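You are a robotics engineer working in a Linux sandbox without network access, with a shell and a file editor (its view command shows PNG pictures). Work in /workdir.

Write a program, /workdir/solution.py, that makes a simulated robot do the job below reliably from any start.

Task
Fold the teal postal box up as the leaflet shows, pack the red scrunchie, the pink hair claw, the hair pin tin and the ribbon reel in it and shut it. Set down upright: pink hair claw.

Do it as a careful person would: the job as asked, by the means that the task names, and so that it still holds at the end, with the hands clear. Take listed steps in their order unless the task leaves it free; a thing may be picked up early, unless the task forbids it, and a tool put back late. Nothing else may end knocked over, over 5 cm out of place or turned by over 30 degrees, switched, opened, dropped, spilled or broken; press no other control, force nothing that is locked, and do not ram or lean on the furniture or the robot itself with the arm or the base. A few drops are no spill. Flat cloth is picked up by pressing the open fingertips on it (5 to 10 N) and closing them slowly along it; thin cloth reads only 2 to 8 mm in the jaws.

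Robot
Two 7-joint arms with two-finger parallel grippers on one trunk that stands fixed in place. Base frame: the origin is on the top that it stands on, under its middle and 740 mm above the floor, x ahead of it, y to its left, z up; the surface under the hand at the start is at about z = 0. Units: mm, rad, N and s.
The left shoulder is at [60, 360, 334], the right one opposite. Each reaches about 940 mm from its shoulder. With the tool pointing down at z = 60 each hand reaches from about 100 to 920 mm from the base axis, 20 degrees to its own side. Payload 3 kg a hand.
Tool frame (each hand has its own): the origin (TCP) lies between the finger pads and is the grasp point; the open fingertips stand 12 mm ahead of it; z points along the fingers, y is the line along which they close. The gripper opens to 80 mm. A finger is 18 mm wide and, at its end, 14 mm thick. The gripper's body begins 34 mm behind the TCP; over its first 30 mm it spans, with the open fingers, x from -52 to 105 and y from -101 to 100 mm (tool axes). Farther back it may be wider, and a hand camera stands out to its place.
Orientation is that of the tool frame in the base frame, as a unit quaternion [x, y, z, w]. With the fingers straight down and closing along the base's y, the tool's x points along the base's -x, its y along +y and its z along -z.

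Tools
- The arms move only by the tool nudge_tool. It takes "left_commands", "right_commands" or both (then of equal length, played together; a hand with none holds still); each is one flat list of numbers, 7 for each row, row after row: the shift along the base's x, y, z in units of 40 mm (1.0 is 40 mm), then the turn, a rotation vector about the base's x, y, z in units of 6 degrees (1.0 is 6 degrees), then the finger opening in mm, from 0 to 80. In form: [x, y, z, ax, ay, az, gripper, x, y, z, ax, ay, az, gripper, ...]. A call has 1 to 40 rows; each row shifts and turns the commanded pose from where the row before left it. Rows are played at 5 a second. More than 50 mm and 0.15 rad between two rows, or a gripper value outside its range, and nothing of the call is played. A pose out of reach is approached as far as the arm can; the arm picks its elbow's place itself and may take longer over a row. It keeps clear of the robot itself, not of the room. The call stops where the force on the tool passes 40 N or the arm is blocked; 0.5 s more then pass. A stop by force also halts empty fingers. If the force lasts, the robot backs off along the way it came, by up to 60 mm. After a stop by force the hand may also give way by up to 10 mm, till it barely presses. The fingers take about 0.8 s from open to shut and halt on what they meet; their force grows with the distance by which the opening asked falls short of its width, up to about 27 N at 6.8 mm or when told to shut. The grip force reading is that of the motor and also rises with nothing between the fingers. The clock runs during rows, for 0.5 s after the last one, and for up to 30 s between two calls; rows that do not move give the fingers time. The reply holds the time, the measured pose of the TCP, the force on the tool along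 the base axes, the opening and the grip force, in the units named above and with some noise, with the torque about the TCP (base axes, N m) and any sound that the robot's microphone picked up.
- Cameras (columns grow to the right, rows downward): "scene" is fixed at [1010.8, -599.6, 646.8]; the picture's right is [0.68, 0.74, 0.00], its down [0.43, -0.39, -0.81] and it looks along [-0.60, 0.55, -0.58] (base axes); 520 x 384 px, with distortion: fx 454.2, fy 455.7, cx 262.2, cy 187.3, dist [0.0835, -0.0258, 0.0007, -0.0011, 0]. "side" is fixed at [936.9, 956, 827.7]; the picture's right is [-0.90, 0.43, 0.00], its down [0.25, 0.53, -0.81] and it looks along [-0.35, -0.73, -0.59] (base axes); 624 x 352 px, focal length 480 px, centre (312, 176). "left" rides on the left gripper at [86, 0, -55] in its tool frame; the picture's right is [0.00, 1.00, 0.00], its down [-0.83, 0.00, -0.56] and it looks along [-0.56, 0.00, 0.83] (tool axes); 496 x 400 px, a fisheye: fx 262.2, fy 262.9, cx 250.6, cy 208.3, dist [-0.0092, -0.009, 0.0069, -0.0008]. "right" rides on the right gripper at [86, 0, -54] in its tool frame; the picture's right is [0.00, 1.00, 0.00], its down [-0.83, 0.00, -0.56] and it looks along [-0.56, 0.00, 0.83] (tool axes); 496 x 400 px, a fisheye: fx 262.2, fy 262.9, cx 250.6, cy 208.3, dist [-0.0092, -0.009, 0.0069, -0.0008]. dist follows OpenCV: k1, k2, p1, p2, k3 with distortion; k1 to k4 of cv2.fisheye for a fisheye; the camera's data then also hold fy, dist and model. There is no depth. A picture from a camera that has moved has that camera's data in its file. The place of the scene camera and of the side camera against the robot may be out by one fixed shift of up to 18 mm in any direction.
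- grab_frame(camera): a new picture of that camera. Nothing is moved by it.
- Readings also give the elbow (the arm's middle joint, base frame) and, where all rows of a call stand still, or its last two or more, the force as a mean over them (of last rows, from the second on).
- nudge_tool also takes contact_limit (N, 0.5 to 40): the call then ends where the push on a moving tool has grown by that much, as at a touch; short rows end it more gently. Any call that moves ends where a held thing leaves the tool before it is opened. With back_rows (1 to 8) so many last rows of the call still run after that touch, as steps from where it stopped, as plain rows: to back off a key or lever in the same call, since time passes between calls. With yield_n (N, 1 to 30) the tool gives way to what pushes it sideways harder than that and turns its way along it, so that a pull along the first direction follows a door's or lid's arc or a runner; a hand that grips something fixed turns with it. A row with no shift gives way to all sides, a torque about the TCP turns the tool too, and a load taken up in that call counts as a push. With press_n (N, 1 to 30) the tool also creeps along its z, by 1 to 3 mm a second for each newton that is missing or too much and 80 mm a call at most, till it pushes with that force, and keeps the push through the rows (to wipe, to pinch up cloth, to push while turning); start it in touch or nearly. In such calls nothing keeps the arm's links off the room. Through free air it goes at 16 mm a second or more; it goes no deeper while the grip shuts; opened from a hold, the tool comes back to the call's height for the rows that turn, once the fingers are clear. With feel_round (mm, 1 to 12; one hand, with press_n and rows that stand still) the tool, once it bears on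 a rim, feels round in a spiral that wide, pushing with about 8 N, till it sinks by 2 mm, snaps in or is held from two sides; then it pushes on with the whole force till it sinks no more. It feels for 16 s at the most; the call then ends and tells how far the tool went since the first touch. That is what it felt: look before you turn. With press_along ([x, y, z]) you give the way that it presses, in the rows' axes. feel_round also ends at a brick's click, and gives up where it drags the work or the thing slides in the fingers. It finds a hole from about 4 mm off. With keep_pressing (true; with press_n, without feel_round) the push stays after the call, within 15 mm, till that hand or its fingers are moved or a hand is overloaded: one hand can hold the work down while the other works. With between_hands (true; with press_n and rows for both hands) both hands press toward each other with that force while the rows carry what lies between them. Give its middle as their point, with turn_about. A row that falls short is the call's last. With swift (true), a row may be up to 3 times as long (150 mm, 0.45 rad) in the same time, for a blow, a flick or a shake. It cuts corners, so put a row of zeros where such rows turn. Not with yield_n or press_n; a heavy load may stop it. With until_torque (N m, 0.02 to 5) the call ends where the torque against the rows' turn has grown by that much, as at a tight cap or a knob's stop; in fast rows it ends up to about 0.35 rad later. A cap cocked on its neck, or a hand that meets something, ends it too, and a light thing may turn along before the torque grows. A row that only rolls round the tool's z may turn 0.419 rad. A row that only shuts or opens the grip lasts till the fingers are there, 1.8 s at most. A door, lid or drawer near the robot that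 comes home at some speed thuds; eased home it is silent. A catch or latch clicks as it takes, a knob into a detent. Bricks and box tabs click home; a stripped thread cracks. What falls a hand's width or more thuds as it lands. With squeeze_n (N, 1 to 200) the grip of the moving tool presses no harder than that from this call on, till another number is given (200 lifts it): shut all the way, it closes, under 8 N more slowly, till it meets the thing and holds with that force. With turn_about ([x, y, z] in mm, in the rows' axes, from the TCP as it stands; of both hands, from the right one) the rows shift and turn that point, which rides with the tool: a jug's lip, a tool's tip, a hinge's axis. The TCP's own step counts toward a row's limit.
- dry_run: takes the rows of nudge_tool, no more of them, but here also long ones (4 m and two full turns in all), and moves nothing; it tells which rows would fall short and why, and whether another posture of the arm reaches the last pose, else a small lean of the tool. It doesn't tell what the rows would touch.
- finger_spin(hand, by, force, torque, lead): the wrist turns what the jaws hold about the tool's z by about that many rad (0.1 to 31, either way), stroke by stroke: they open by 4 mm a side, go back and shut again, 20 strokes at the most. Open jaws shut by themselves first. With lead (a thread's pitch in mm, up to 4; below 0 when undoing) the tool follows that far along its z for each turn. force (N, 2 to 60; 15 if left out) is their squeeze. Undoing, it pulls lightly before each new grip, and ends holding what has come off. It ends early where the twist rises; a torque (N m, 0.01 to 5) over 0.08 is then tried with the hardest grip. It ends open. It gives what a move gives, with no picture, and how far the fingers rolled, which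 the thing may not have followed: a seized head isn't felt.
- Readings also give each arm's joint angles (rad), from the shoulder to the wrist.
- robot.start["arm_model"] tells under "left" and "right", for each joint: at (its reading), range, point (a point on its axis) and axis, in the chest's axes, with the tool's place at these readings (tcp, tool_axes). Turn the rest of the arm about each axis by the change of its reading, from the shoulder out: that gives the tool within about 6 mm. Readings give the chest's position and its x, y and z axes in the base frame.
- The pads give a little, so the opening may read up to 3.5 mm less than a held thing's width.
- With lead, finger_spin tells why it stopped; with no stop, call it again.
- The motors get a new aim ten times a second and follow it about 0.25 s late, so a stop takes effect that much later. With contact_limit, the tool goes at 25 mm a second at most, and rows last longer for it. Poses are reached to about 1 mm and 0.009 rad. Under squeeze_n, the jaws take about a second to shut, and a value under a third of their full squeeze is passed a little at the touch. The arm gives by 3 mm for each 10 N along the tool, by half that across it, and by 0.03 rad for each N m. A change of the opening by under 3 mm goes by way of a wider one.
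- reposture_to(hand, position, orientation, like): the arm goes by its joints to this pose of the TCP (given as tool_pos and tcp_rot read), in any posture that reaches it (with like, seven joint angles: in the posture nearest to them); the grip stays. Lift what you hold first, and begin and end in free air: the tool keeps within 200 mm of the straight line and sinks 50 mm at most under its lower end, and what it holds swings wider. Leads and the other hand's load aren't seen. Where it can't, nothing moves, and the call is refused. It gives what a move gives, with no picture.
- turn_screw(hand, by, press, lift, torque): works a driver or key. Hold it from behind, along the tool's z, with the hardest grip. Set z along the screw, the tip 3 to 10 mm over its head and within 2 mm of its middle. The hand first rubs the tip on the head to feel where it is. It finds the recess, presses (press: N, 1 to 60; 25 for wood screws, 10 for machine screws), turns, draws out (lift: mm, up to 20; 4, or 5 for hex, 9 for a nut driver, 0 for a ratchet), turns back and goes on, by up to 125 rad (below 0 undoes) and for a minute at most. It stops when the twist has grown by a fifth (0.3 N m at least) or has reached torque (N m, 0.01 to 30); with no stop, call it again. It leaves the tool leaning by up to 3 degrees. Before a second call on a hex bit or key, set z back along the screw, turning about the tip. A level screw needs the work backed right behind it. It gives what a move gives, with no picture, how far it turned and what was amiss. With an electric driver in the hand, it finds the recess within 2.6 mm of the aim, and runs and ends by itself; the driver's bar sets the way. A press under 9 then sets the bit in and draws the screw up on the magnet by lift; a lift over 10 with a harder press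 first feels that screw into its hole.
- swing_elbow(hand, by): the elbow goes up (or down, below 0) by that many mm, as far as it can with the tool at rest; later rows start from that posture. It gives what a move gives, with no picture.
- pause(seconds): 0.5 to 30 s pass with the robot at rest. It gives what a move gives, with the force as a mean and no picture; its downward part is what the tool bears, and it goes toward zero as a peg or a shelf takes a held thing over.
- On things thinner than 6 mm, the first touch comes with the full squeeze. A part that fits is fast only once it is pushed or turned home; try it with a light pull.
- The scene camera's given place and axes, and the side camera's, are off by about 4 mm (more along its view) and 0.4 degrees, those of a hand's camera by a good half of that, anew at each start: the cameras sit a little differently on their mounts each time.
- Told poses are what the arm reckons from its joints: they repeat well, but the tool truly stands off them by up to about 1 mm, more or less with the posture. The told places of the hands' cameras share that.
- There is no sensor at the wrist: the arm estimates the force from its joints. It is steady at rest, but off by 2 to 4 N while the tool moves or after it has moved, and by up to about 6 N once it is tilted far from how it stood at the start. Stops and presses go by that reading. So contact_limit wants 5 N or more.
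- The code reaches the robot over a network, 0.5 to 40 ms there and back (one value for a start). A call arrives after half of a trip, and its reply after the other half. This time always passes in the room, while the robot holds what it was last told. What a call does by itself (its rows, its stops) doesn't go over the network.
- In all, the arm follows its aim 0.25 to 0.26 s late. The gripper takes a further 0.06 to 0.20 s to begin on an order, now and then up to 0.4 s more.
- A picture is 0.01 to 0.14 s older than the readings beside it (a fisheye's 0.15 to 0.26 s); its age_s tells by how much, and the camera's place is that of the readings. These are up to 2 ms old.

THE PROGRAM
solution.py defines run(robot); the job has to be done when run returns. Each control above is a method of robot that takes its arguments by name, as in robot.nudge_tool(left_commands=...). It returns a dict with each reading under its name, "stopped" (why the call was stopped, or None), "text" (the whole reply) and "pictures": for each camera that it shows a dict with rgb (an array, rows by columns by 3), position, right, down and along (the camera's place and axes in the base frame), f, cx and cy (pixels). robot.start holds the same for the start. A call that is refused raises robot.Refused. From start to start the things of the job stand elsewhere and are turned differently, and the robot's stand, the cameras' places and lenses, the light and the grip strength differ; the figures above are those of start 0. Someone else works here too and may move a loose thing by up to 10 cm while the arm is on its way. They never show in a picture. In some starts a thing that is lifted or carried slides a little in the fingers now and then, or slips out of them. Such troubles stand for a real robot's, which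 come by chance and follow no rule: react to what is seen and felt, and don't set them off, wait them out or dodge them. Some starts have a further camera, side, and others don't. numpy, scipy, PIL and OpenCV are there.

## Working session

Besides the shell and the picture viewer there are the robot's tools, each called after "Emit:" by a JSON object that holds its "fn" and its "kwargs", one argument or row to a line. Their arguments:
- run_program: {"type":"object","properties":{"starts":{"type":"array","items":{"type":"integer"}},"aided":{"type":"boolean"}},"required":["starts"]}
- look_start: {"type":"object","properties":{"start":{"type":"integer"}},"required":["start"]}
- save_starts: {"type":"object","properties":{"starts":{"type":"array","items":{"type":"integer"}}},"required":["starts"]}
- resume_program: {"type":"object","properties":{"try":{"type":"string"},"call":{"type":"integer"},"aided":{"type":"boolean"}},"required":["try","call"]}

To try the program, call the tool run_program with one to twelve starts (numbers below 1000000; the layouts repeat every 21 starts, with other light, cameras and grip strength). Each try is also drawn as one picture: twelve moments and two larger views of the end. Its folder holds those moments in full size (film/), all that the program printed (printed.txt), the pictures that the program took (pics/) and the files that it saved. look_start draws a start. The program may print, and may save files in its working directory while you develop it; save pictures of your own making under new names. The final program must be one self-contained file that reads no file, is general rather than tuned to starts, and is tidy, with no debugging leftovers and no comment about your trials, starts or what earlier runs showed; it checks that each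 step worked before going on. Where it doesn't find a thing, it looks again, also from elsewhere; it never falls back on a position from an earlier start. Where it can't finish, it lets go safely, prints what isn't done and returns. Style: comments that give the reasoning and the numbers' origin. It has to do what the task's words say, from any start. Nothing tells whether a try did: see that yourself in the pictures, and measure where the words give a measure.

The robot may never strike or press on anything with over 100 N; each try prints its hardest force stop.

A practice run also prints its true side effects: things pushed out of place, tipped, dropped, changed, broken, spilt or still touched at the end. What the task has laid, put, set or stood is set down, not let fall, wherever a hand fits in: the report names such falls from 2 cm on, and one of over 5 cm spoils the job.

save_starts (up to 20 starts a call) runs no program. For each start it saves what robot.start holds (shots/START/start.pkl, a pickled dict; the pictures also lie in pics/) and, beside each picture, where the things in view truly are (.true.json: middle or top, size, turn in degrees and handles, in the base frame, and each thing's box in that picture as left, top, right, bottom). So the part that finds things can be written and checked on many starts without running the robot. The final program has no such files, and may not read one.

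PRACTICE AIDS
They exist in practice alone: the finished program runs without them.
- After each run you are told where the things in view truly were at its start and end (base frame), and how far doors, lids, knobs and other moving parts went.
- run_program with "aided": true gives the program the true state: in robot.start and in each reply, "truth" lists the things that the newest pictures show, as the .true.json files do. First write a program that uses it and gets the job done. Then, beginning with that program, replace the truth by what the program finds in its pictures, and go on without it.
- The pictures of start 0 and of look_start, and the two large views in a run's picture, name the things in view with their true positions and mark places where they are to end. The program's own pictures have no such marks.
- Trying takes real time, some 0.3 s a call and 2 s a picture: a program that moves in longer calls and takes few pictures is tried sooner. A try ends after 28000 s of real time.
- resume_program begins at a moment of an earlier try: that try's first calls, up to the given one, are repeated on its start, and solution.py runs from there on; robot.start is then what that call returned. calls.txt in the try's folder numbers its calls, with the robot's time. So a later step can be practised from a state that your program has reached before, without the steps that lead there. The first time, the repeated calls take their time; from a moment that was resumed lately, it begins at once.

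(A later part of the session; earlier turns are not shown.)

```bash
cd /workdir && cat src/00_core.py src/10_model.py
```

```text
import re
from contextlib import suppress

import cv2
import numpy as np
from scipy import ndimage
from scipy.spatial.transform import Rotation

HANDS = ("left", "right")
UP = np.array([0.0, 0.0, 1.0])
FINGERS_DOWN = np.diag([-1.0, 1.0, -1.0])
TIP_AHEAD, FINGER_WIDTH, FINGER_THICK, MAX_OPENING = 12.0, 18.0, 14.0, 80.0
MAX_ROWS = 40
ARM_FEET = {"left": np.array([60.0, 360.0, 0.0]), "right": np.array([60.0, -360.0, 0.0])}
POLE = np.array([-70.0, 0.0, 0.0])  # it stands between the arms
CAMERA = np.array([86.0, 0.0, -55.0])


class Halted(Exception):
    """A step was broken off on its way and may be tried again."""


class OutOfReach(Halted):
    """An arm fell short of its aim without touching anything."""


class Unfinished(Exception):
    """A step did not work and cannot be mended."""


def unit(v):
    v = np.asarray(v, float)
    return v / np.linalg.norm(v)


def turn(axis, degrees):
    return Rotation.from_rotvec(unit(axis) * np.radians(degrees)).as_matrix()


def sin(degrees):
    return np.sin(np.radians(degrees))


def cos(degrees):
    return np.cos(np.radians(degrees))


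def level(degrees):
    return np.array([cos(degrees), sin(degrees), 0.0])


def bearing(v):
    return float(np.degrees(np.arctan2(v[1], v[0])))


def wrap(degrees, period=360.0):
    return (degrees + period / 2) % period - period / 2


class Pose:
    """A hand's aim: TCP, spin about the vertical, lean and finger opening.

    Spin 0 has the camera toward the robot. It is never wrapped, so blending two poses turns the wrist the way
    that its last joint allows. The lean is a level vector, in degrees, toward where the wrist tips.
    """

    def __init__(self, tcp, spin, lean=(0, 0), opening=0.0):
        self.tcp = np.array(tcp, float)
        self.spin = float(spin)
        self.lean = np.array(lean[:2], float)
        self.opening = float(opening)
        tip = Rotation.from_rotvec(np.radians([-self.lean[1], self.lean[0], 0]))
        self.axes = tip.as_matrix() @ turn(UP, self.spin) @ FINGERS_DOWN

    @staticmethod
    def from_axes(tcp, axes, near_spin, opening):
        back = -axes[:, 2]
        aside = np.hypot(back[0], back[1])
        lean = back[:2] / max(aside, 1e-9) * np.degrees(np.arctan2(aside, back[2]))
        rest = Pose(tcp, 0, lean).axes.T @ axes
        return Pose(tcp, near_spin + wrap(-bearing(rest[:, 0]) - near_spin), lean, opening)

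    @staticmethod
    def for_camera(place, spin, lean=30):
        """Puts the hand's camera at this place; at a lean of 34 degrees it looks straight down."""
        pose = Pose((0, 0, 0), spin, lean * level(spin), MAX_OPENING)
        return pose.but(place - pose.axes @ CAMERA)

    def but(self, shift=(0, 0, 0), z=None, opening=None):
        tcp = self.tcp + shift
        tcp[2] = tcp[2] if z is None else z
        return Pose(tcp, self.spin, self.lean, self.opening if opening is None else opening)

    def blend(self, other, t):
        return Pose(self.tcp + t * (other.tcp - self.tcp), self.spin + t * (other.spin - self.spin),
                    self.lean + t * (other.lean - self.lean), other.opening)

    def tip_corners(self):
        side = self.opening / 2 + FINGER_THICK
        corners = [(x * FINGER_WIDTH / 2, y * side, TIP_AHEAD) for x in (-1, 1) for y in (-1, 1)]
        return self.tcp + np.array(corners) @ self.axes.T

    def height(self):
        return self.tip_corners()[:, 2].min()

    def tips_at(self, z):
        """The same pose with the lowest corner of the fingertips at this height."""
        return self.but(UP * (z - self.height()))

    def above(self, z):
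        return self.tips_at(max(z, self.height()))


def as_rows(poses):
    """The commands that lead through these poses: shifts in units of 40 mm, turns in units of 6 degrees."""
    return [float(x) for a, b in zip(poses, poses[1:])
            for x in (*(b.tcp - a.tcp) / 40, *Rotation.from_matrix(b.axes @ a.axes.T).as_rotvec(degrees=True) / 6,
                      b.opening)]


def easy_spin(hand, point):
    """The spin at which the wrist's last joint is in the middle of its range, 164 degrees either way."""
    return bearing(point - ARM_FEET[hand]) + (45 if hand == "right" else -45)


def kept_off(foot, pose, distance=330):
    """The pose, moved out from a foot if need be. Within 300 mm of its own, an arm swings out behind the table."""
    out = (pose.tcp - foot) * (1, 1, 0)
    return pose.but(unit(out) * max(distance - np.linalg.norm(out), 0))


class Arms:
    """Plays poses as rows of nudge_tool and keeps the commanded poses, on which the rows build."""

    def __init__(self, robot):
        self.robot = robot
        self.reading = robot.start
        self.clicks = 0
        self.aim = {}
        self.holding = {}  # the force of a hand that holds the board down
        for hand in HANDS:
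            self.aim[hand] = Pose((0, 0, 0), 0, opening=np.clip(self.reading[hand + "_grip_width"], 0, MAX_OPENING))
            self.aim[hand] = self.measured(hand)

    def measured(self, hand):
        axes = Rotation.from_quat(self.reading[hand + "_tcp_rot"]).as_matrix()
        # The three joints that stand about upright tell on which of its turns the wrist is; the arms are mirrored.
        joints = np.degrees(self.reading[hand + "_joint angles"]) * (1 if hand == "right" else -1)
        return Pose.from_axes(self.reading[hand + "_tool_pos"], axes, joints[0] + joints[2] - joints[6],
                              self.aim[hand].opening)

    def force(self, hand):
        return np.array(self.reading[hand + "_force"])

    def width(self, hand):
        return self.reading[hand + "_grip_width"]

    def play(self, paths, step=35.0, settle=0, free=False, carrying=False, restarts=4, **options):
        """Moves each hand through its poses (lists of equal length), step mm a row, then rests for settle rows.

        After a press the commanded pose lies deeper than the measured one, by an amount that is not told. A move
        that ends in free air says so with free, and the two are then taken to be the same again.
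        """
        rows = {hand: [self.aim[hand]] for hand in paths}
        for goals in zip(*paths.values()):
            legs = [(rows[hand][-1], goal) for hand, goal in zip(paths, goals)]
            # 7 degrees a row stay under the 0.15 rad that a row may turn.
            count = max(max(np.linalg.norm(b.tcp - a.tcp) / step,
                            np.hypot(b.spin - a.spin, np.linalg.norm(b.lean - a.lean)) / 7.0, 1) for a, b in legs)
            count = int(np.ceil(count - 1e-6))
            for hand, (a, b) in zip(paths, legs):
                rows[hand] += [a.blend(b, (i + 1) / count) for i in range(count)]
        for poses in rows.values():
            poses += poses[-1:] * settle
        commands = {hand + "_commands": as_rows(poses[:MAX_ROWS + 1]) for hand, poses in rows.items()}
        self.reading = self.robot.nudge_tool(**commands, **options)
        self.clicks += (self.reading.get("heard") or "").count("click")

        # A row that falls short ends the call too, but only the text tells of it.
        ended = re.search(r"(?:stopped in|the arm can:) row (\d+).*", self.reading["text"])
        played = int(ended[1]) if ended else MAX_ROWS
        for hand, poses in rows.items():
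            self.aim[hand] = poses[:played + 1][-1]
            self.holding.pop(hand, None)
        stopped, halted = self.reading["stopped"], ended and not (restarts > 0 and self.harmless(ended[0], carrying))
        for hand in HANDS:
            if stopped or hand in rows and (ended or free or "press_n" in options):
                self.aim[hand] = self.measured(hand)
        if halted:
            raise (Halted if stopped else OutOfReach)(ended[0])
        # A stop takes the push off a hand that holds the board down, and so does dodging the other arm.
        for hand, force in list(self.holding.items()):
            if stopped or self.force(hand)[2] < force / 3:
                self.aim[hand] = self.measured(hand)
                self.press(hand, force, settle=6, restarts=restarts - 1)
                self.holding[hand] = force
        if stopped:
            played -= 1
        elif ended and "press_n" in options:
            return
        rest = {hand: poses[played + 1:] for hand, poses in rows.items()}
        if any(rest.values()):
            self.play(rest, step, 0, free, carrying, restarts - bool(ended), **options)

    def harmless(self, report, carrying):
        """Whether a call that has ended early may be taken up again."""
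        short = re.search(r"short by ([\d.]+) mm and ([\d.]+) rad", report)
        if short:
            return float(short[1]) < 8 and float(short[2]) < 0.05
        if "left the tool" in report:
            return not carrying
        # Fingertips that slip on the board give a jolt of force. A hand that has run into something lags its aim:
        # 40 N bend the arm by 6 mm or more.
        hand = HANDS["right hand" in report]
        return np.linalg.norm(self.measured(hand).tcp - self.aim[hand].tcp) < 4

    def move(self, hand, *poses, **options):
        self.play({hand: poses}, **options)

    def press(self, hand, force, along=-UP, *poses, settle=4, **options):
        """Pushes with this force, where the hand stands or on its way through the poses."""
        self.move(hand, *(poses or [self.aim[hand]]), settle=settle, press_n=force,
                  press_along=[float(x) for x in along], **options)

    def reaches(self, hand, pose):
        """Whether the hand can come down on this pose from above."""
        way = [self.aim[hand].blend(pose.above(70), t) for t in np.linspace(0, 1, 5)] + [pose]
        return "every row is in reach" in self.robot.dry_run(**{hand + "_commands": as_rows(way)})["text"]

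    def hover(self, goals, height=85):
        """Goes up, then over to above the goals, round the arms' feet. The walls of the box are 52 mm high."""
        ends = {hand: (self.aim[hand].above(height), goal.above(height)) for hand, goal in goals.items()}
        legs = 1 + int(max(np.linalg.norm(b.tcp - a.tcp) for a, b in ends.values()) / 105)
        self.play({hand: [a, *[kept_off(ARM_FEET[hand], a.blend(b, i / legs)) for i in range(1, legs)], b]
                   for hand, (a, b) in ends.items()}, free=True, settle=1)

    def raise_elbow(self, hand, beyond=0.8):
        """An elbow sinks outward as its arm dodges the other one, and does not come back by itself. The third
        joint tells by how many rad it has."""
        joints, pose = self.reading[hand + "_joint angles"], self.aim[hand]
        if abs(joints[2]) < beyond:
            return
        swing, spin = np.radians([bearing(pose.tcp - ARM_FEET[hand]), pose.spin]) * (1 if hand == "right" else -1)
        upright = [swing - 0.4, joints[1] * np.cos(joints[2]), 0.4, joints[3], 0, joints[5], swing - spin]
        try:
            self.reading = self.robot.reposture_to(hand=hand, position=pose.tcp.tolist(), like=list(map(float, upright)),
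                                                   orientation=Rotation.from_matrix(pose.axes).as_quat().tolist())
            self.aim[hand] = self.measured(hand)
        except self.robot.Refused:
            pass  # There is no room for it here; the arm works on as it is.


# The blank, measured on overhead pictures. Box axes: origin under the middle of the bottom, v toward the lid,
# u across and away from the robot. The creases lie in the middle of the 3 mm board.
BOARD = 3.0
SIDE_U, WALL = 91.6, 49.7
EAR_V = 93.3
FRONT_V, BACK_V, LID_V = -96.5, 96.6, 145.8
WING_U, WING = 87.2, 41.3
FLAP_V, FLAP = 328.6, 41.0
FAR, NEAR = 1, -1
BACK, FRONT = 1, -1


def blank_panels():
    """Each panel as (parent, a point of its crease, the way from the crease into it, points round its outline)."""
    def mirrored(*half):
        return [*half, *[(-u, v) for u, v in half[::-1]]]

    table = {
        "bottom": (None, (0, 0), (0, 1), mirrored((SIDE_U, FRONT_V), (SIDE_U, BACK_V))),
        "front": ("bottom", (0, FRONT_V), (0, -1), mirrored((SIDE_U, FRONT_V), (SIDE_U, -145.5))),
        "rim": ("front", (0, -145.5), (0, -1), mirrored((89, -145.5), (89, -152.3))),
        "inner": ("rim", (0, -152.3), (0, -1),
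                  mirrored((89, -152.3), (85.7, -201), (68, -201), (66, -203.8), (35, -203.8), (33, -201))),
        "back": ("bottom", (0, BACK_V), (0, 1), mirrored((SIDE_U, BACK_V), (SIDE_U, LID_V))),
        "lid": ("back", (0, LID_V), (0, 1), mirrored((WING_U, LID_V), (WING_U, FLAP_V))),
        "flap": ("lid", (0, FLAP_V), (0, 1), mirrored((82, FLAP_V), (71, 370.2))),
    }
    for side in (FAR, NEAR):
        for name, parent, crease, out, outline in (
                (("side", side), "bottom", (SIDE_U, 0), (1, 0),
                 [(SIDE_U, -EAR_V), (140.9, -EAR_V), (140.9, EAR_V), (SIDE_U, EAR_V)]),
                (("ear", side, FRONT), ("side", side), (0, -EAR_V), (0, -1),
                 [(94.3, -EAR_V), (139, -EAR_V), (139, -134), (130, -154.5), (94.3, -154.5)]),
                (("ear", side, BACK), ("side", side), (0, EAR_V), (0, 1),
                 [(94.3, EAR_V), (139, EAR_V), (139, 128), (130, 148.5), (94.3, 148.5)]),
                (("wing", side), "lid", (WING_U, 0), (1, 0),
                 [(WING_U, 152.5), (103, 161), (119, 177), (128.3, 197), (128.3, 306.5), (WING_U, 322.5)])):
            table[name] = (parent, *[np.multiply(x, (side, 1)) for x in (crease, out, outline)])
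    panels = {}
    for name, (parent, crease, out, outline) in table.items():
        corners = np.c_[outline, np.full(len(outline), BOARD / 2)]
        points = [np.linspace(a, b, int(np.linalg.norm(b - a) / 4) + 1, endpoint=False)
                  for a, b in zip(corners, np.roll(corners, -1, 0))]
        panels[name] = (parent, np.array([*crease, BOARD / 2]), np.array([*out, 0.0]), np.vstack(points))
    return panels


PANELS = blank_panels()


def folded(angles):
    """The outline and the normal of each panel, in box axes, with the creases at these angles."""
    placed, shapes = {None: (np.eye(3), np.zeros(3))}, []
    for name, (parent, crease, out, outline) in PANELS.items():
        axes, shift = placed[parent]
        fold = turn(np.cross(out, UP), angles.get(name, 0.0))
        axes, shift = placed[name] = axes @ fold, shift + axes @ (crease - fold @ crease)
        shapes.append((outline @ axes.T + shift, axes[:, 2]))
    return shapes


class Frame:
    """A place and a heading on the table. v is the heading's left."""

    def __init__(self, centre, heading):
        self.origin = np.array([centre[0], centre[1], 0.0])
        self.heading = float(heading)
        self.axes = turn(UP, heading)
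        self.u, self.v = self.axes.T[:2]

    def way(self, direction):
        return np.asarray(direction, float) @ self.axes.T

    def place(self, point):
        return self.origin + self.way(point)

    def local(self, point):
        return (np.asarray(point, float) - self.origin) @ self.axes

    def toward(self, goal, shares):
        """The frames at these shares of the straight way to the goal."""
        return [type(self)(self.origin + t * (goal.origin - self.origin),
                           self.heading + t * wrap(goal.heading - self.heading)) for t in shares]

    def near(self, other, distance, degrees):
        return np.linalg.norm(self.origin - other.origin) < distance and abs(wrap(self.heading - other.heading)) < degrees


class BoxFrame(Frame):
    """Box axes. With the lid to the robot's right they are mirrored, and the two hands swap their parts."""

    def __init__(self, centre, heading):
        super().__init__(centre, heading)
        self.mirror = 1 if self.v[1] > 0 else -1
        self.axes = self.axes * (self.mirror, 1, 1)
        self.u = self.axes[:, 0]
        self.front_hand, self.lid_hand = ("right", "left")[::self.mirror]
        # Where the robot stands askew, one arm reaches the box from the near side and the other from this end of it.
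        self.skew = int(np.clip(round(bearing(self.u) * self.mirror / 50), FRONT, BACK))

    def pose(self, point, spin=0, lean=(0, 0), opening=0, lead=None):
        """A pose given in box axes. The point is the middle of the fingertips at the height of their lowest
        corner or, with lead, the corner or edge that leads in that direction."""
        pose = Pose((0, 0, 0), bearing(self.u) + self.mirror * spin, self.way([*lean, 0]), opening)
        corners = pose.tip_corners()
        if lead is None:
            at = np.r_[corners.mean(0)[:2], corners[:, 2].min()]
        else:
            reach = corners @ self.way(lead)
            at = corners[reach > reach.max() - 0.5].mean(0)
        return pose.but(self.place(point) - at)
```

```bash
cd /workdir && cat src/50_fold.py
```

```text
# A crease keeps about 0.6 of the angle at which it was held for ten seconds, so each is bent well past its goal.
DWELL = 10
WALL_PINCH = 5  # an opening that holds the 9.5 mm front wall with 15 N; the full squeeze skews its rim


class Folder(Bench):
    """The leaflet's steps. Numbers are in box axes; spins and leans keep the hands clear of the walls and each other."""

    def holder(self, u, v, spin, tilt=0):
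        """Open fingers on the board, tilted toward the camera's side. Two points keep the blank from turning."""
        return self.box.pose((u, v, 0), spin, -tilt * level(spin)[:2], MAX_OPENING)

    def hold(self, hand, pose, force=20, brace=(0, 0, 0)):
        """Holds the board down. The brace takes up the arm's give against the push that is to come."""
        self.arms.move(hand, pose.tips_at(15), pose.tips_at(BOARD + 2.5))
        self.arms.press(hand, 7, settle=3)
        down = self.arms.aim[hand]
        self.arms.press(hand, force, -UP, down, down, down, down.but(self.box.way(brace)), step=2, settle=2)
        self.arms.holding[hand] = force

    def lift_edge(self, hand, crease, out, length, spin, final=45, push=17):
        """Starts a flat panel up. No finger fits under it, so one pushes on its edge, toward the crease, and rises."""
        arms, box = self.arms, self.box
        out = np.array(out, float)
        start = box.pose(crease + out * (length + 4), spin, lead=-out)

        def ray(angle):
            return box.way(out * cos(angle) + UP * sin(angle))

        # The edge is 3 mm high and poses are good to 1 mm, so the table's height is felt first.
        arms.move(hand, start.tips_at(25), start.tips_at(3), free=True)
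        arms.move(hand, start.tips_at(-1.2), step=0.6, settle=1)
        table = arms.measured(hand).height()
        for attempt in range(4):
            heights = (6, 3.5, 2, 1.2, 0.7) if attempt else (2, 2, 1.2, 0.7)
            arms.move(hand, *[start.tips_at(table + z) for z in heights], step=12)
            idle = arms.force(hand)
            arms.press(hand, 9, -ray(0), settle=3)
            arms.press(hand, push, -ray(0), settle=3)
            if (start.tcp - arms.aim[hand].tcp) @ ray(0) > 22:
                raise Halted("the board has slid away")
            # Friction alone lifts the first few degrees, and the finger slips least when it rises slowly.
            rise = [arms.aim[hand].but(length * (ray(angle) - ray(0)))
                    for angle in (2, 4, 6.5, 9, *np.linspace(13, final, 6))]
            arms.press(hand, push, -ray(15), *rise, settle=1)
            held = (arms.force(hand) - idle) @ ray(0) > 3
            arms.move(hand, start.tips_at(30), step=15, free=True)
            # The long panels are stiffer and lag on the finger, so they are lifted twice.
            if held and (attempt or length < 45):
                break
        arms.move(hand, start.tips_at(75), settle=1)

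    def arc(self, crease, out, length, angles, spin, lean, bite=10):
        """Poses in which the shut fingers bear on a panel's outer face, bite mm from its edge."""
        out = np.array(out, float)
        shaft = -self.box.pose((0, 0, 0), spin, lean).axes[:, 2] @ self.box.axes
        shaft = unit(out * (shaft @ out) + UP * shaft[2])
        poses = []
        for angle in angles:
            along, normal = out * cos(angle) + UP * sin(angle), out * sin(angle) - UP * cos(angle)
            # At first the panel's edge slides up the finger; past the finger's own slope, its tip is on the face.
            point = crease + along * length + normal * BOARD / 2 - bite * (shaft if shaft @ normal < 0 else along)
            poses.append(self.box.pose(point, spin, lean, lead=-out - 0.3 * UP))
        return poses

    def raise_side(self, side):
        arms, name = self.arms, ("side", side)
        # An arm that comes from the near side takes the near part; the hands' poses are then mirrored end for end.
        way = -1 if self.box.skew == BACK else 1
        hand, holder = (self.box.front_hand, self.box.lid_hand)[::side * way]
        out, v = np.array([side, 0.0, 0.0]), way * (-15 if side == FAR else 10)
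        hold = self.holder(-75, 10 * way, -50 * way, 15) if side == FAR else self.holder(56, -30 * way, 180 * way, 10)
        if side == NEAR:
            arms.hover({holder: self.box.pose((100, -100 * way, 0), 180 * way)})
            arms.hover({hand: self.box.pose((-130, 100 * way, 0), -180 * way)})
        way *= side
        arms.hover({hand: self.box.pose((130 * side, v, 0), 180 * way), holder: hold})
        self.angles.setdefault(name, 0)
        self.glance(hand, name)
        self.hold(holder, hold, brace=(0 if side == FAR else -4, 0, 0))
        if self.angles[name] < 18:
            self.lift_edge(hand, (SIDE_U * side, v, 0), out, WALL, 180 * way)
            self.angles[name] = 24
            self.glance(hand, name, within=25)
        crease, spin, lean = np.array([SIDE_U * side, -80 * way, BOARD / 2]), 160 * way, (0, -10 * way)
        beside = self.box.pose(crease + out * (WALL + 4.5) + UP * 7, spin, lean, lead=-out - 0.3 * UP)
        arms.move(hand, beside.but(UP * 45), beside.but(UP * 13), free=True)
        arms.move(hand, beside, *self.arc(crease, out, WALL, np.linspace(20, 140, 17), spin, lean), step=12)
        arms.press(hand, 12, self.box.way(-0.6 * out - 0.8 * UP))
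        self.robot.pause(seconds=DWELL)
        back = self.arc(crease, out, WALL, (120, 100, 80, 68), spin, lean)
        arms.move(hand, *back, back[-1].tips_at(70), step=20, free=True)
        self.angles[name] = 88
        self.look(hand, name)
        return self.angles[name] > 76

    def along_box(self, end):
        """The spin, with the fingers closing along v, that leaves the wrist of this end's hand room to turn."""
        return -180 * end if self.box.skew == end else 0

    def fold_ear(self, hand, side, end):
        """Pinches an ear from above and swings it in round its upright crease. Returns whether it was in the grip."""
        arms, box = self.arms, self.box

        def grip(angle, opening):
            middle = np.array([94 * side, EAR_V * end, 25]) + 47 * np.array([-side * sin(angle), end * cos(angle), 0])
            lean = (side * np.interp(angle, (90, 150), (0, 6)), 0)
            return box.pose(middle, self.along_box(end) - end * side * (90 - angle), lean, opening)

        final = 148  # then the inner finger meets the side wall
        first = self.angles.get(("ear", side, end)) or 18
        astride = grip(first, 70).but(box.u * side * (18 if first == 18 else 0))
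        arms.hover({hand: astride}, height=68)
        arms.move(hand, astride, astride.but(opening=26), grip(first, 26), grip(first, 0), step=20)
        arms.move(hand, *[grip(angle, 0) for angle in np.linspace(first, final, 20)[1:]], settle=5)
        pinched = 1.5 < arms.width(hand) < 9
        if end == BACK:
            self.robot.pause(seconds=DWELL)
        arms.move(hand, *[grip(angle, 0) for angle in np.linspace(final, 85, 10)[1:]],
                  grip(85, 30), grip(85, 30).tips_at(68), free=True)
        self.angles["ear", side, end] = 85 if pinched else 0
        return pinched

    def fold_ears(self, end):
        arms = self.arms
        hand, holder = (self.box.lid_hand, self.box.front_hand)[::end]
        hold = self.holder(0, -175, 90) if end == BACK else self.holder(0, 190, -90)
        arms.hover({hand: self.box.pose((93, 139 * end, 0), self.along_box(end) - 72 * end),
                    holder: kept_off(ARM_FEET[holder], hold.but(-self.box.v * end * 100))})
        arms.hover({holder: hold})
        self.glance(hand)
        self.hold(holder, hold, 16)
        names = [("ear", side, end) for side in (FAR, NEAR)]
        for name in names:
            if self.angles.get(name, 0) < 60:
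                self.fold_ear(hand, *name[1:])
        self.look(hand, *names)
        return all(self.angles[name] > 60 for name in names)

    def jaw(self, v, z, lean, opening):
        """The front hand astride the front wall, over the far tab; (v, z) is the tip of the inner finger's pad."""
        box = self.box
        pose = box.pose((0, 0, 0), 180, (0, -lean), opening)
        inner = pose.tip_corners().mean(0) + box.way([0, cos(lean), sin(lean)]) * opening / 2
        return pose.but(box.place((51, v, z)) - inner)

    def follow(self, path, **options):
        self.arms.move(self.box.front_hand, *[self.jaw(*point) for point in path], **options)

    def roll_front(self):
        """Raises the front wall and rolls the inner wall over the ears, until its tabs click into their slots."""
        arms, hand, holder = self.arms, self.box.front_hand, self.box.lid_hand
        hold = self.holder(-8, 72, 0)
        arms.hover({hand: self.box.pose((51, -220, 0), 180)})
        arms.hover({holder: hold})
        self.glance(hand)
        self.hold(holder, hold, brace=(-2, -2, 0))
        if self.angles.get("front", 0) < 10:
            self.lift_edge(hand, (51, -149, 0), (0, -1, 0), 53.5, 180, final=50, push=15)
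            self.angles.update(front=2, rim=10, inner=10)
            self.glance(hand, "inner", within=25)
            if 2 * self.angles["front"] + self.angles["rim"] + self.angles["inner"] < 14:
                return False
        self.angles.update(front=45, rim=40, inner=50)  # as they spring back if the step is broken off
        # The outer finger gets under the raised edge and sweeps the panels up; the fingers open as it goes.
        self.follow([(-221, 1.5, 0, 0)], free=True)
        self.follow([(-211.5, 3, 0, 0), (-206.5, 14, 0, 0), (-198.5, 32, 0, 0), (-180, 50, 0, 0),
                     (-160, 60, 0, 0), (-135, 66, 0, 20), (-122, 67, 5, 35), (-110, 68, 10, 50), (-88, 67, 20, 60)], step=12)
        self.follow([(-70, 68, 25, 52), (-52, 68, 28, 56), (-55, 65, 27, 54)], step=6)
        self.square_sides()
        self.follow([(-54.5, 58, 22, 50), (-56, 46, 15, 46.5), (-58, 35, 5, 42.5), (-63, 24, 0, 37)], step=5, settle=1)
        loose = arms.aim[holder].but(opening=70)
        arms.move(holder, loose.but(UP * 8), loose.tips_at(66), step=8, free=True)
        hold = self.holder(0, 75, -90).but(opening=70)
        arms.hover({holder: hold}, height=60)
        self.hold(holder, hold, 15)
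        self.follow([(-71, 16, 0, 29), (-79, 14, 0, 21)], step=4, settle=1)
        if not self.seat_tabs():
            raise Halted("the tabs did not click")
        self.angles.update({name: 90 for name in ("front", "rim", "inner", ("side", FAR), ("side", NEAR),
                                                  ("ear", FAR, FRONT), ("ear", NEAR, FRONT))})
        arms.hover({holder: arms.aim[holder].but(self.box.v * 100)}, height=62)
        loose = arms.aim[hand].but(opening=30)
        arms.move(hand, loose, loose.tips_at(70), free=True)
        return True

    def grip_front(self, box, aside=0):
        """The front hand astride the finished front wall, shifted and leant toward the near side by aside."""
        return box.pose((-30 - aside, -93.1, 28), 0 if self.box.skew == BACK else 180, (-aside, 0), 40)

    def tow(self, goal):
        """Draws the box by its front wall to a place, unless it is there."""
        arms, box, hand = self.arms, self.box, self.box.front_hand
        if box.near(goal, 12, 4):
            return True
        grip, loose = self.grip_front(box), self.grip_front(goal)
        arms.hover({hand: grip, box.lid_hand: self.parked(box.lid_hand)}, self.headroom())
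        arms.move(hand, grip, grip.but(opening=WALL_PINCH), settle=4, step=15)
        there = loose.but(opening=WALL_PINCH)
        arms.move(hand, there, there, loose, loose.tips_at(75), step=15, free=True)
        self.box = goal
        self.look(hand if box.skew == FRONT else box.lid_hand, v=100)
        return False

    def square_sides(self):
        """Presses on the back ears and draws them together, which sets the sides upright for the inner wall."""
        arms, hand = self.arms, self.box.lid_hand
        ears = self.box.pose((0, 92.5, 56), -90, opening=MAX_OPENING)
        arms.hover({hand: ears}, height=66)
        arms.move(hand, ears, ears.tips_at(53), step=10, settle=1)
        arms.press(hand, 12)
        on = arms.aim[hand]
        arms.move(hand, *[on.but(-UP * 1.3 * i, opening=MAX_OPENING - 4 * i) for i in range(1, 5)], settle=1)
        arms.press(hand, 14)

    def seat_tabs(self):
        arms, hand = self.arms, self.box.front_hand
        double_wall = 9.5
        self.follow([(-93.2 + (arms.width(hand) - double_wall) / 2, 12, 0, 0)], settle=3)
        # The tabs drag on the bottom. Nodding the shut hand walks them along until the two walls lie together.
        for _ in range(6):
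            v = -93.2 + (arms.width(hand) - double_wall) / 2
            if arms.width(hand) < double_wall + 1:
                break
            for lean in (7, -2):
                self.follow([(v, 12, lean / 2, 0), (v, 12, lean, 0)])
        self.follow([(v, 12, 0, 0)])
        # With a light grip the fingers slide down until the palm is on the rim, and rock on it until both click.
        arms.move(hand, arms.measured(hand), settle=1, squeeze_n=9)
        arms.press(hand, 20)
        arms.press(hand, 30)
        for _ in range(9):
            self.rock_palm()
            if arms.clicks >= 2:
                break
        # The pinch holds the tabs a little beyond their slots; let go, they sink the last millimetre.
        arms.move(hand, arms.aim[hand].but(UP * 3, opening=16), squeeze_n=200, settle=3)
        arms.press(hand, 30)
        self.rock_palm()
        arms.move(hand, arms.aim[hand].but(UP * 24), step=8, free=True, settle=1)
        return arms.clicks > 0

    def rock_palm(self):
        """Tips the front hand by 4 degrees either way along the rim, about its palm, 34 mm behind the TCP."""
        hand, across = self.box.front_hand, self.box.u
        down = self.arms.aim[hand]
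        self.arms.press(hand, 30, -UP, *[Pose(down.tcp - across * 34 * sin(lean), down.spin, down.lean + across[:2] * lean,
                                              down.opening) for lean in 4 * sin(np.arange(30, 361, 30))], settle=1)

    def fold_over(self, hand, name, crease, out, length, spin, lean, final):
        """Folds a wing or the flap over the lid to the final angle, provided that its edge is already raised."""
        arms = self.arms
        self.angles[name] = 24
        self.glance(hand, name, within=25)
        if self.angles[name] < 10:
            return
        box, out = self.box, np.array(out, float)

        def ray(angle):
            return box.way(out * cos(angle) + UP * sin(angle))

        start = box.pose(crease + out * (length + 6), spin, lean, lead=-out - 0.3 * UP)
        arms.move(hand, start.tips_at(55), start.tips_at(25), start.tips_at(3), step=15, free=True, settle=1)
        arms.press(hand, 10, -ray(0), settle=6)
        rise = [arms.aim[hand].but(length * (ray(angle) - ray(20))) for angle in np.linspace(20, 70, 8)[1:]]
        arms.press(hand, 10, -ray(10), *rise, settle=1)
        arms.move(hand, *self.arc(crease, out, length, np.linspace(90, final, 10), spin, lean), step=12, settle=2)
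        self.robot.pause(seconds=DWELL)
        back = self.arc(crease, out, length, np.linspace(final, final / 2, 5)[1:], spin, lean)
        arms.move(hand, *back, back[-1].tips_at(70), step=20, free=True)
        self.angles[name] = 0.6 * final

    def fold_wing(self, side):
        arms, box, name = self.arms, self.box, ("wing", side)
        way = -1 if box.skew == FRONT else 1  # as for the sides
        far_hand, near_hand = (box.lid_hand, box.front_hand)[::way]
        hand, holder = (far_hand, near_hand)[::side]
        spin, middle = -180 * way if side == FAR else 0, 235 if way > 0 else 215
        # The holder stands as near as the wrists allow: by the lid's other crease, the whole lid would tip up.
        hold = self.holder(-39 * side, middle - 14 * side * way, 0 if side == FAR else -180 * way, 22)
        goals = {hand: box.pose((125 * side, middle, 0), spin), holder: hold}
        arms.hover({far_hand: goals[far_hand]})
        arms.hover({near_hand: goals[near_hand].but(-box.v * 100 * way)}, height=65)
        arms.hover({near_hand: goals[near_hand]}, height=65)
        self.angles.setdefault(name, 0)
        self.glance(hand, name)
        self.hold(holder, hold, 25, brace=(0 if side == FAR else -3, 0, 0))
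        if self.angles[name] < 18:
            self.lift_edge(hand, (WING_U * side, middle - 7 * side * way, 0), (side, 0, 0), WING, spin, push=14)
        # An arm from the near side has its wrist close to the leaflet and can lean out only a little.
        lean = (12, 10 * way) if side == FAR else (-4 if box.skew else -12, 0)
        crease = (WING_U * side, 247 + 41 * side * way, BOARD / 2)
        self.fold_over(hand, name, crease, (side, 0, 0), WING, spin, lean, 161)
        arms.hover({near_hand: arms.aim[near_hand].but(-box.v * 150 * way)}, height=65)
        self.look(far_hand, name, v=160)
        return self.angles[name] > 86

    def fold_flap(self):
        arms, box = self.arms, self.box
        hand, holder = box.lid_hand, box.front_hand
        hold = self.holder(-8, 200, 90, 10)
        arms.hover({hand: box.pose((30, 380, 0), -90), holder: hold.but(-box.v * 150)})
        arms.hover({holder: hold})
        self.angles.setdefault("flap", 0)
        self.glance(hand, "flap")
        self.hold(holder, hold)
        if self.angles["flap"] < 18:
            self.lift_edge(hand, (30, FLAP_V, 0), (0, 1, 0), FLAP, -90, push=13)
        # The flap is left short of upright: it is its spring against the front wall that keeps the lid down.
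        self.fold_over(hand, "flap", (-40, FLAP_V, BOARD / 2), (0, 1, 0), FLAP, -90, (0, 20), 135)
        arms.hover({holder: arms.aim[holder].but(-box.v * 200)}, height=65)
        self.look(hand, "flap", v=200)
        return self.angles["flap"] > 70

    def behind_lid(self, angles):
        """Poses in which the open fingers push on the lid's outside, while it and the back wall turn as one."""
        lean = 20 if self.box.skew == BACK else 30  # close to its own foot the wrist cannot bend back further
        return [pose.but(opening=60) for pose in
                self.arc((0, BACK_V, BOARD / 2), (0, 1, 0), 228, angles, -90, (0, lean), bite=20)]

    def push_lid_up(self):
        arms, hand = self.arms, self.box.lid_hand
        start = self.behind_lid([20])[0].but(self.box.v * 25)
        arms.hover({hand: start.but(self.box.v * 20)}, height=OVER_LID)
        arms.raise_elbow(hand, 0.55)  # else it would swing right round the shoulder as the arm reaches out
        arms.move(hand, start, *self.behind_lid(range(20, 111, 5)), step=25)

    def crimp_ear(self, side):
        """Squeezes a back ear against its side wall. One that rests short of 88 degrees jams the back wall."""
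        arms, hand = self.arms, self.box.lid_hand

        def jaws(angle, play):
            # The outer finger runs along the side wall, the inner one round the crease, 38 mm from it.
            inner, outer = SIDE_U - BOARD / 2 - 38 * sin(angle), SIDE_U + BOARD / 2 + play
            return self.box.pose((side * (inner + outer) / 2, EAR_V + FINGER_WIDTH / 2 + 38 * cos(angle), 24), -90,
                                 (0, 17), outer - inner)

        arms.hover({hand: jaws(55, 8)}, height=68)
        arms.move(hand, *[jaws(angle, 8) for angle in range(55, 150, 10)], jaws(155, 4), jaws(162, 0), step=15, settle=10)
        arms.move(hand, *[jaws(angle, 8) for angle in range(155, 70, -10)], jaws(75, 8).tips_at(68), free=True)
        self.angles["ear", side, BACK] = 93

    def raise_back(self):
        """Lifts the lid by its flap until it stays off the table, then pushes it and the back wall upright."""
        arms, box = self.arms, self.box
        hand, holder = box.lid_hand, box.front_hand

        def on_flap(angle, opening):
            # The lid and the wall are drawn straight; with slack, the lid's crease would bend instead of the wall's.
            pose = box.pose((0, 0, 0), 0 if box.skew == FRONT else -180, (0, -8 - 0.65 * angle), opening)
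            crease = (20, BACK_V, BOARD / 2) + (FLAP_V - BACK_V - 1) * np.array([0, cos(angle), sin(angle)])
            return pose.but(box.place(crease) - 16 * pose.axes[:, 2] - pose.tip_corners().mean(0))

        grip = self.grip_front(box, aside=25 if box.skew == BACK else 0)
        arms.hover({holder: grip, hand: self.parked(hand)}, self.headroom())
        arms.move(holder, grip, grip.but(opening=WALL_PINCH), settle=1, step=15)
        if "back" not in self.angles:
            for side in (NEAR, FAR):
                self.crimp_ear(side)
            self.angles.update(back=0, lid=0)
        slope = self.angles["back"] + 0.8 * self.angles["lid"]
        if slope < 22:
            arms.hover({hand: on_flap(slope, 50)}, height=on_flap(slope, 50).height() + 45)
            arms.move(hand, on_flap(slope, 50), on_flap(slope, 0), step=15, settle=1)
            self.angles.update(back=15, lid=8)
            arms.move(hand, *[on_flap(angle, 0) for angle in np.linspace(slope, 68, 15)[1:]], step=15)
            self.robot.pause(seconds=DWELL)
            loose = on_flap(23, 50)
            arms.move(hand, *[on_flap(angle, 0) for angle in range(63, 22, -5)], loose,
                      loose.but(-50 * loose.axes[:, 2]), step=25, free=True)
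        self.push_lid_up()
        self.angles.update(back=40, lid=15)
        self.robot.pause(seconds=DWELL)
        # The lid is let sink back again: upright it would be in the way of the hand that packs.
        arms.move(hand, *self.behind_lid(range(105, 34, -5)), self.parked(hand), step=25, free=True)
        loose = arms.aim[holder].but(opening=30)
        arms.move(holder, loose, loose.tips_at(80), step=15, free=True)
        self.look(holder, "back")
        return self.angles["back"] > 25

    def on_lid(self, angle):
        """The open fingers on the lid when it points this way (180 is shut), with the back wall upright."""
        along, normal = np.array([0, cos(angle), sin(angle)]), np.array([0, sin(angle), -cos(angle)])
        # Toward the end they slide back, to leave room for the hand that tucks the flap.
        reach, lean = np.interp(angle, (125, 160), (158, 136)), np.interp(angle, (120, 180), (30, 18))
        point = (0, BACK_V, LID_V - BACK_V + BOARD / 2) + reach * along + normal * BOARD / 2
        return self.box.pose(point, -90, (0, lean), 60, lead=-normal)

    def shut(self):
        arms, box = self.arms, self.box
        hand, other = box.lid_hand, box.front_hand

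        def at_front(v, z):
            # The hand leans away from the other one as far as its camera stays clear of the table.
            return box.pose((0, v, z), 90, (0, -np.interp(z, (44, 68), (37, 45))), 60, lead=(0, 1, 0))

        # The front hand first keeps the box from sliding, then tucks the flap in behind the front wall.
        self.park()
        arms.hover({other: at_front(-112, 50)})
        arms.move(other, at_front(-112, 50), at_front(-99, 44), step=12)
        self.push_lid_up()
        self.angles.update(back=52, lid=57)  # as they spring back unless the flap holds them
        arms.move(hand, *[self.on_lid(angle) for angle in (125, 135, 145, 155, 162, 166)], step=12)
        try:
            arms.move(other, at_front(-110, 50), at_front(-110, 68), at_front(-81, 68), step=4)
            arms.move(hand, self.on_lid(170.5), step=2)
        finally:
            arms.move(other, at_front(-135, 68), step=10)  # lifted from under the lid, it would bend the flap back
        # The lid stays down only once it has been pressed right home, a little past level.
        arms.move(hand, self.on_lid(179), step=3)
        arms.press(hand, 13, settle=10)
        self.robot.pause(seconds=DWELL)
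        arms.move(hand, arms.aim[hand].but(UP * 20), step=5, free=True)
        return self.is_shut()

    def is_shut(self):
        """Seen from behind the box, a lid that stands open by 3 degrees hides the table beyond the front wall."""
        hand = self.box.lid_hand
        # Beside the shut lid, the sides show only their brown cut edges, as if they leant in by 2 degrees.
        shut = {**self.angles, "back": 90, "lid": 90, ("side", FAR): 92, ("side", NEAR): 92}
        behind = self.view_box(hand, -90, v=300)
        if search_angle(behind, self.box, shut, "lid", range(0, 91, 2)) > 45:
            self.angles = shut
        self.look(hand, v=0)
        return search_angle(behind, self.box, shut, "lid", range(0, 91, 2)) > 85
```

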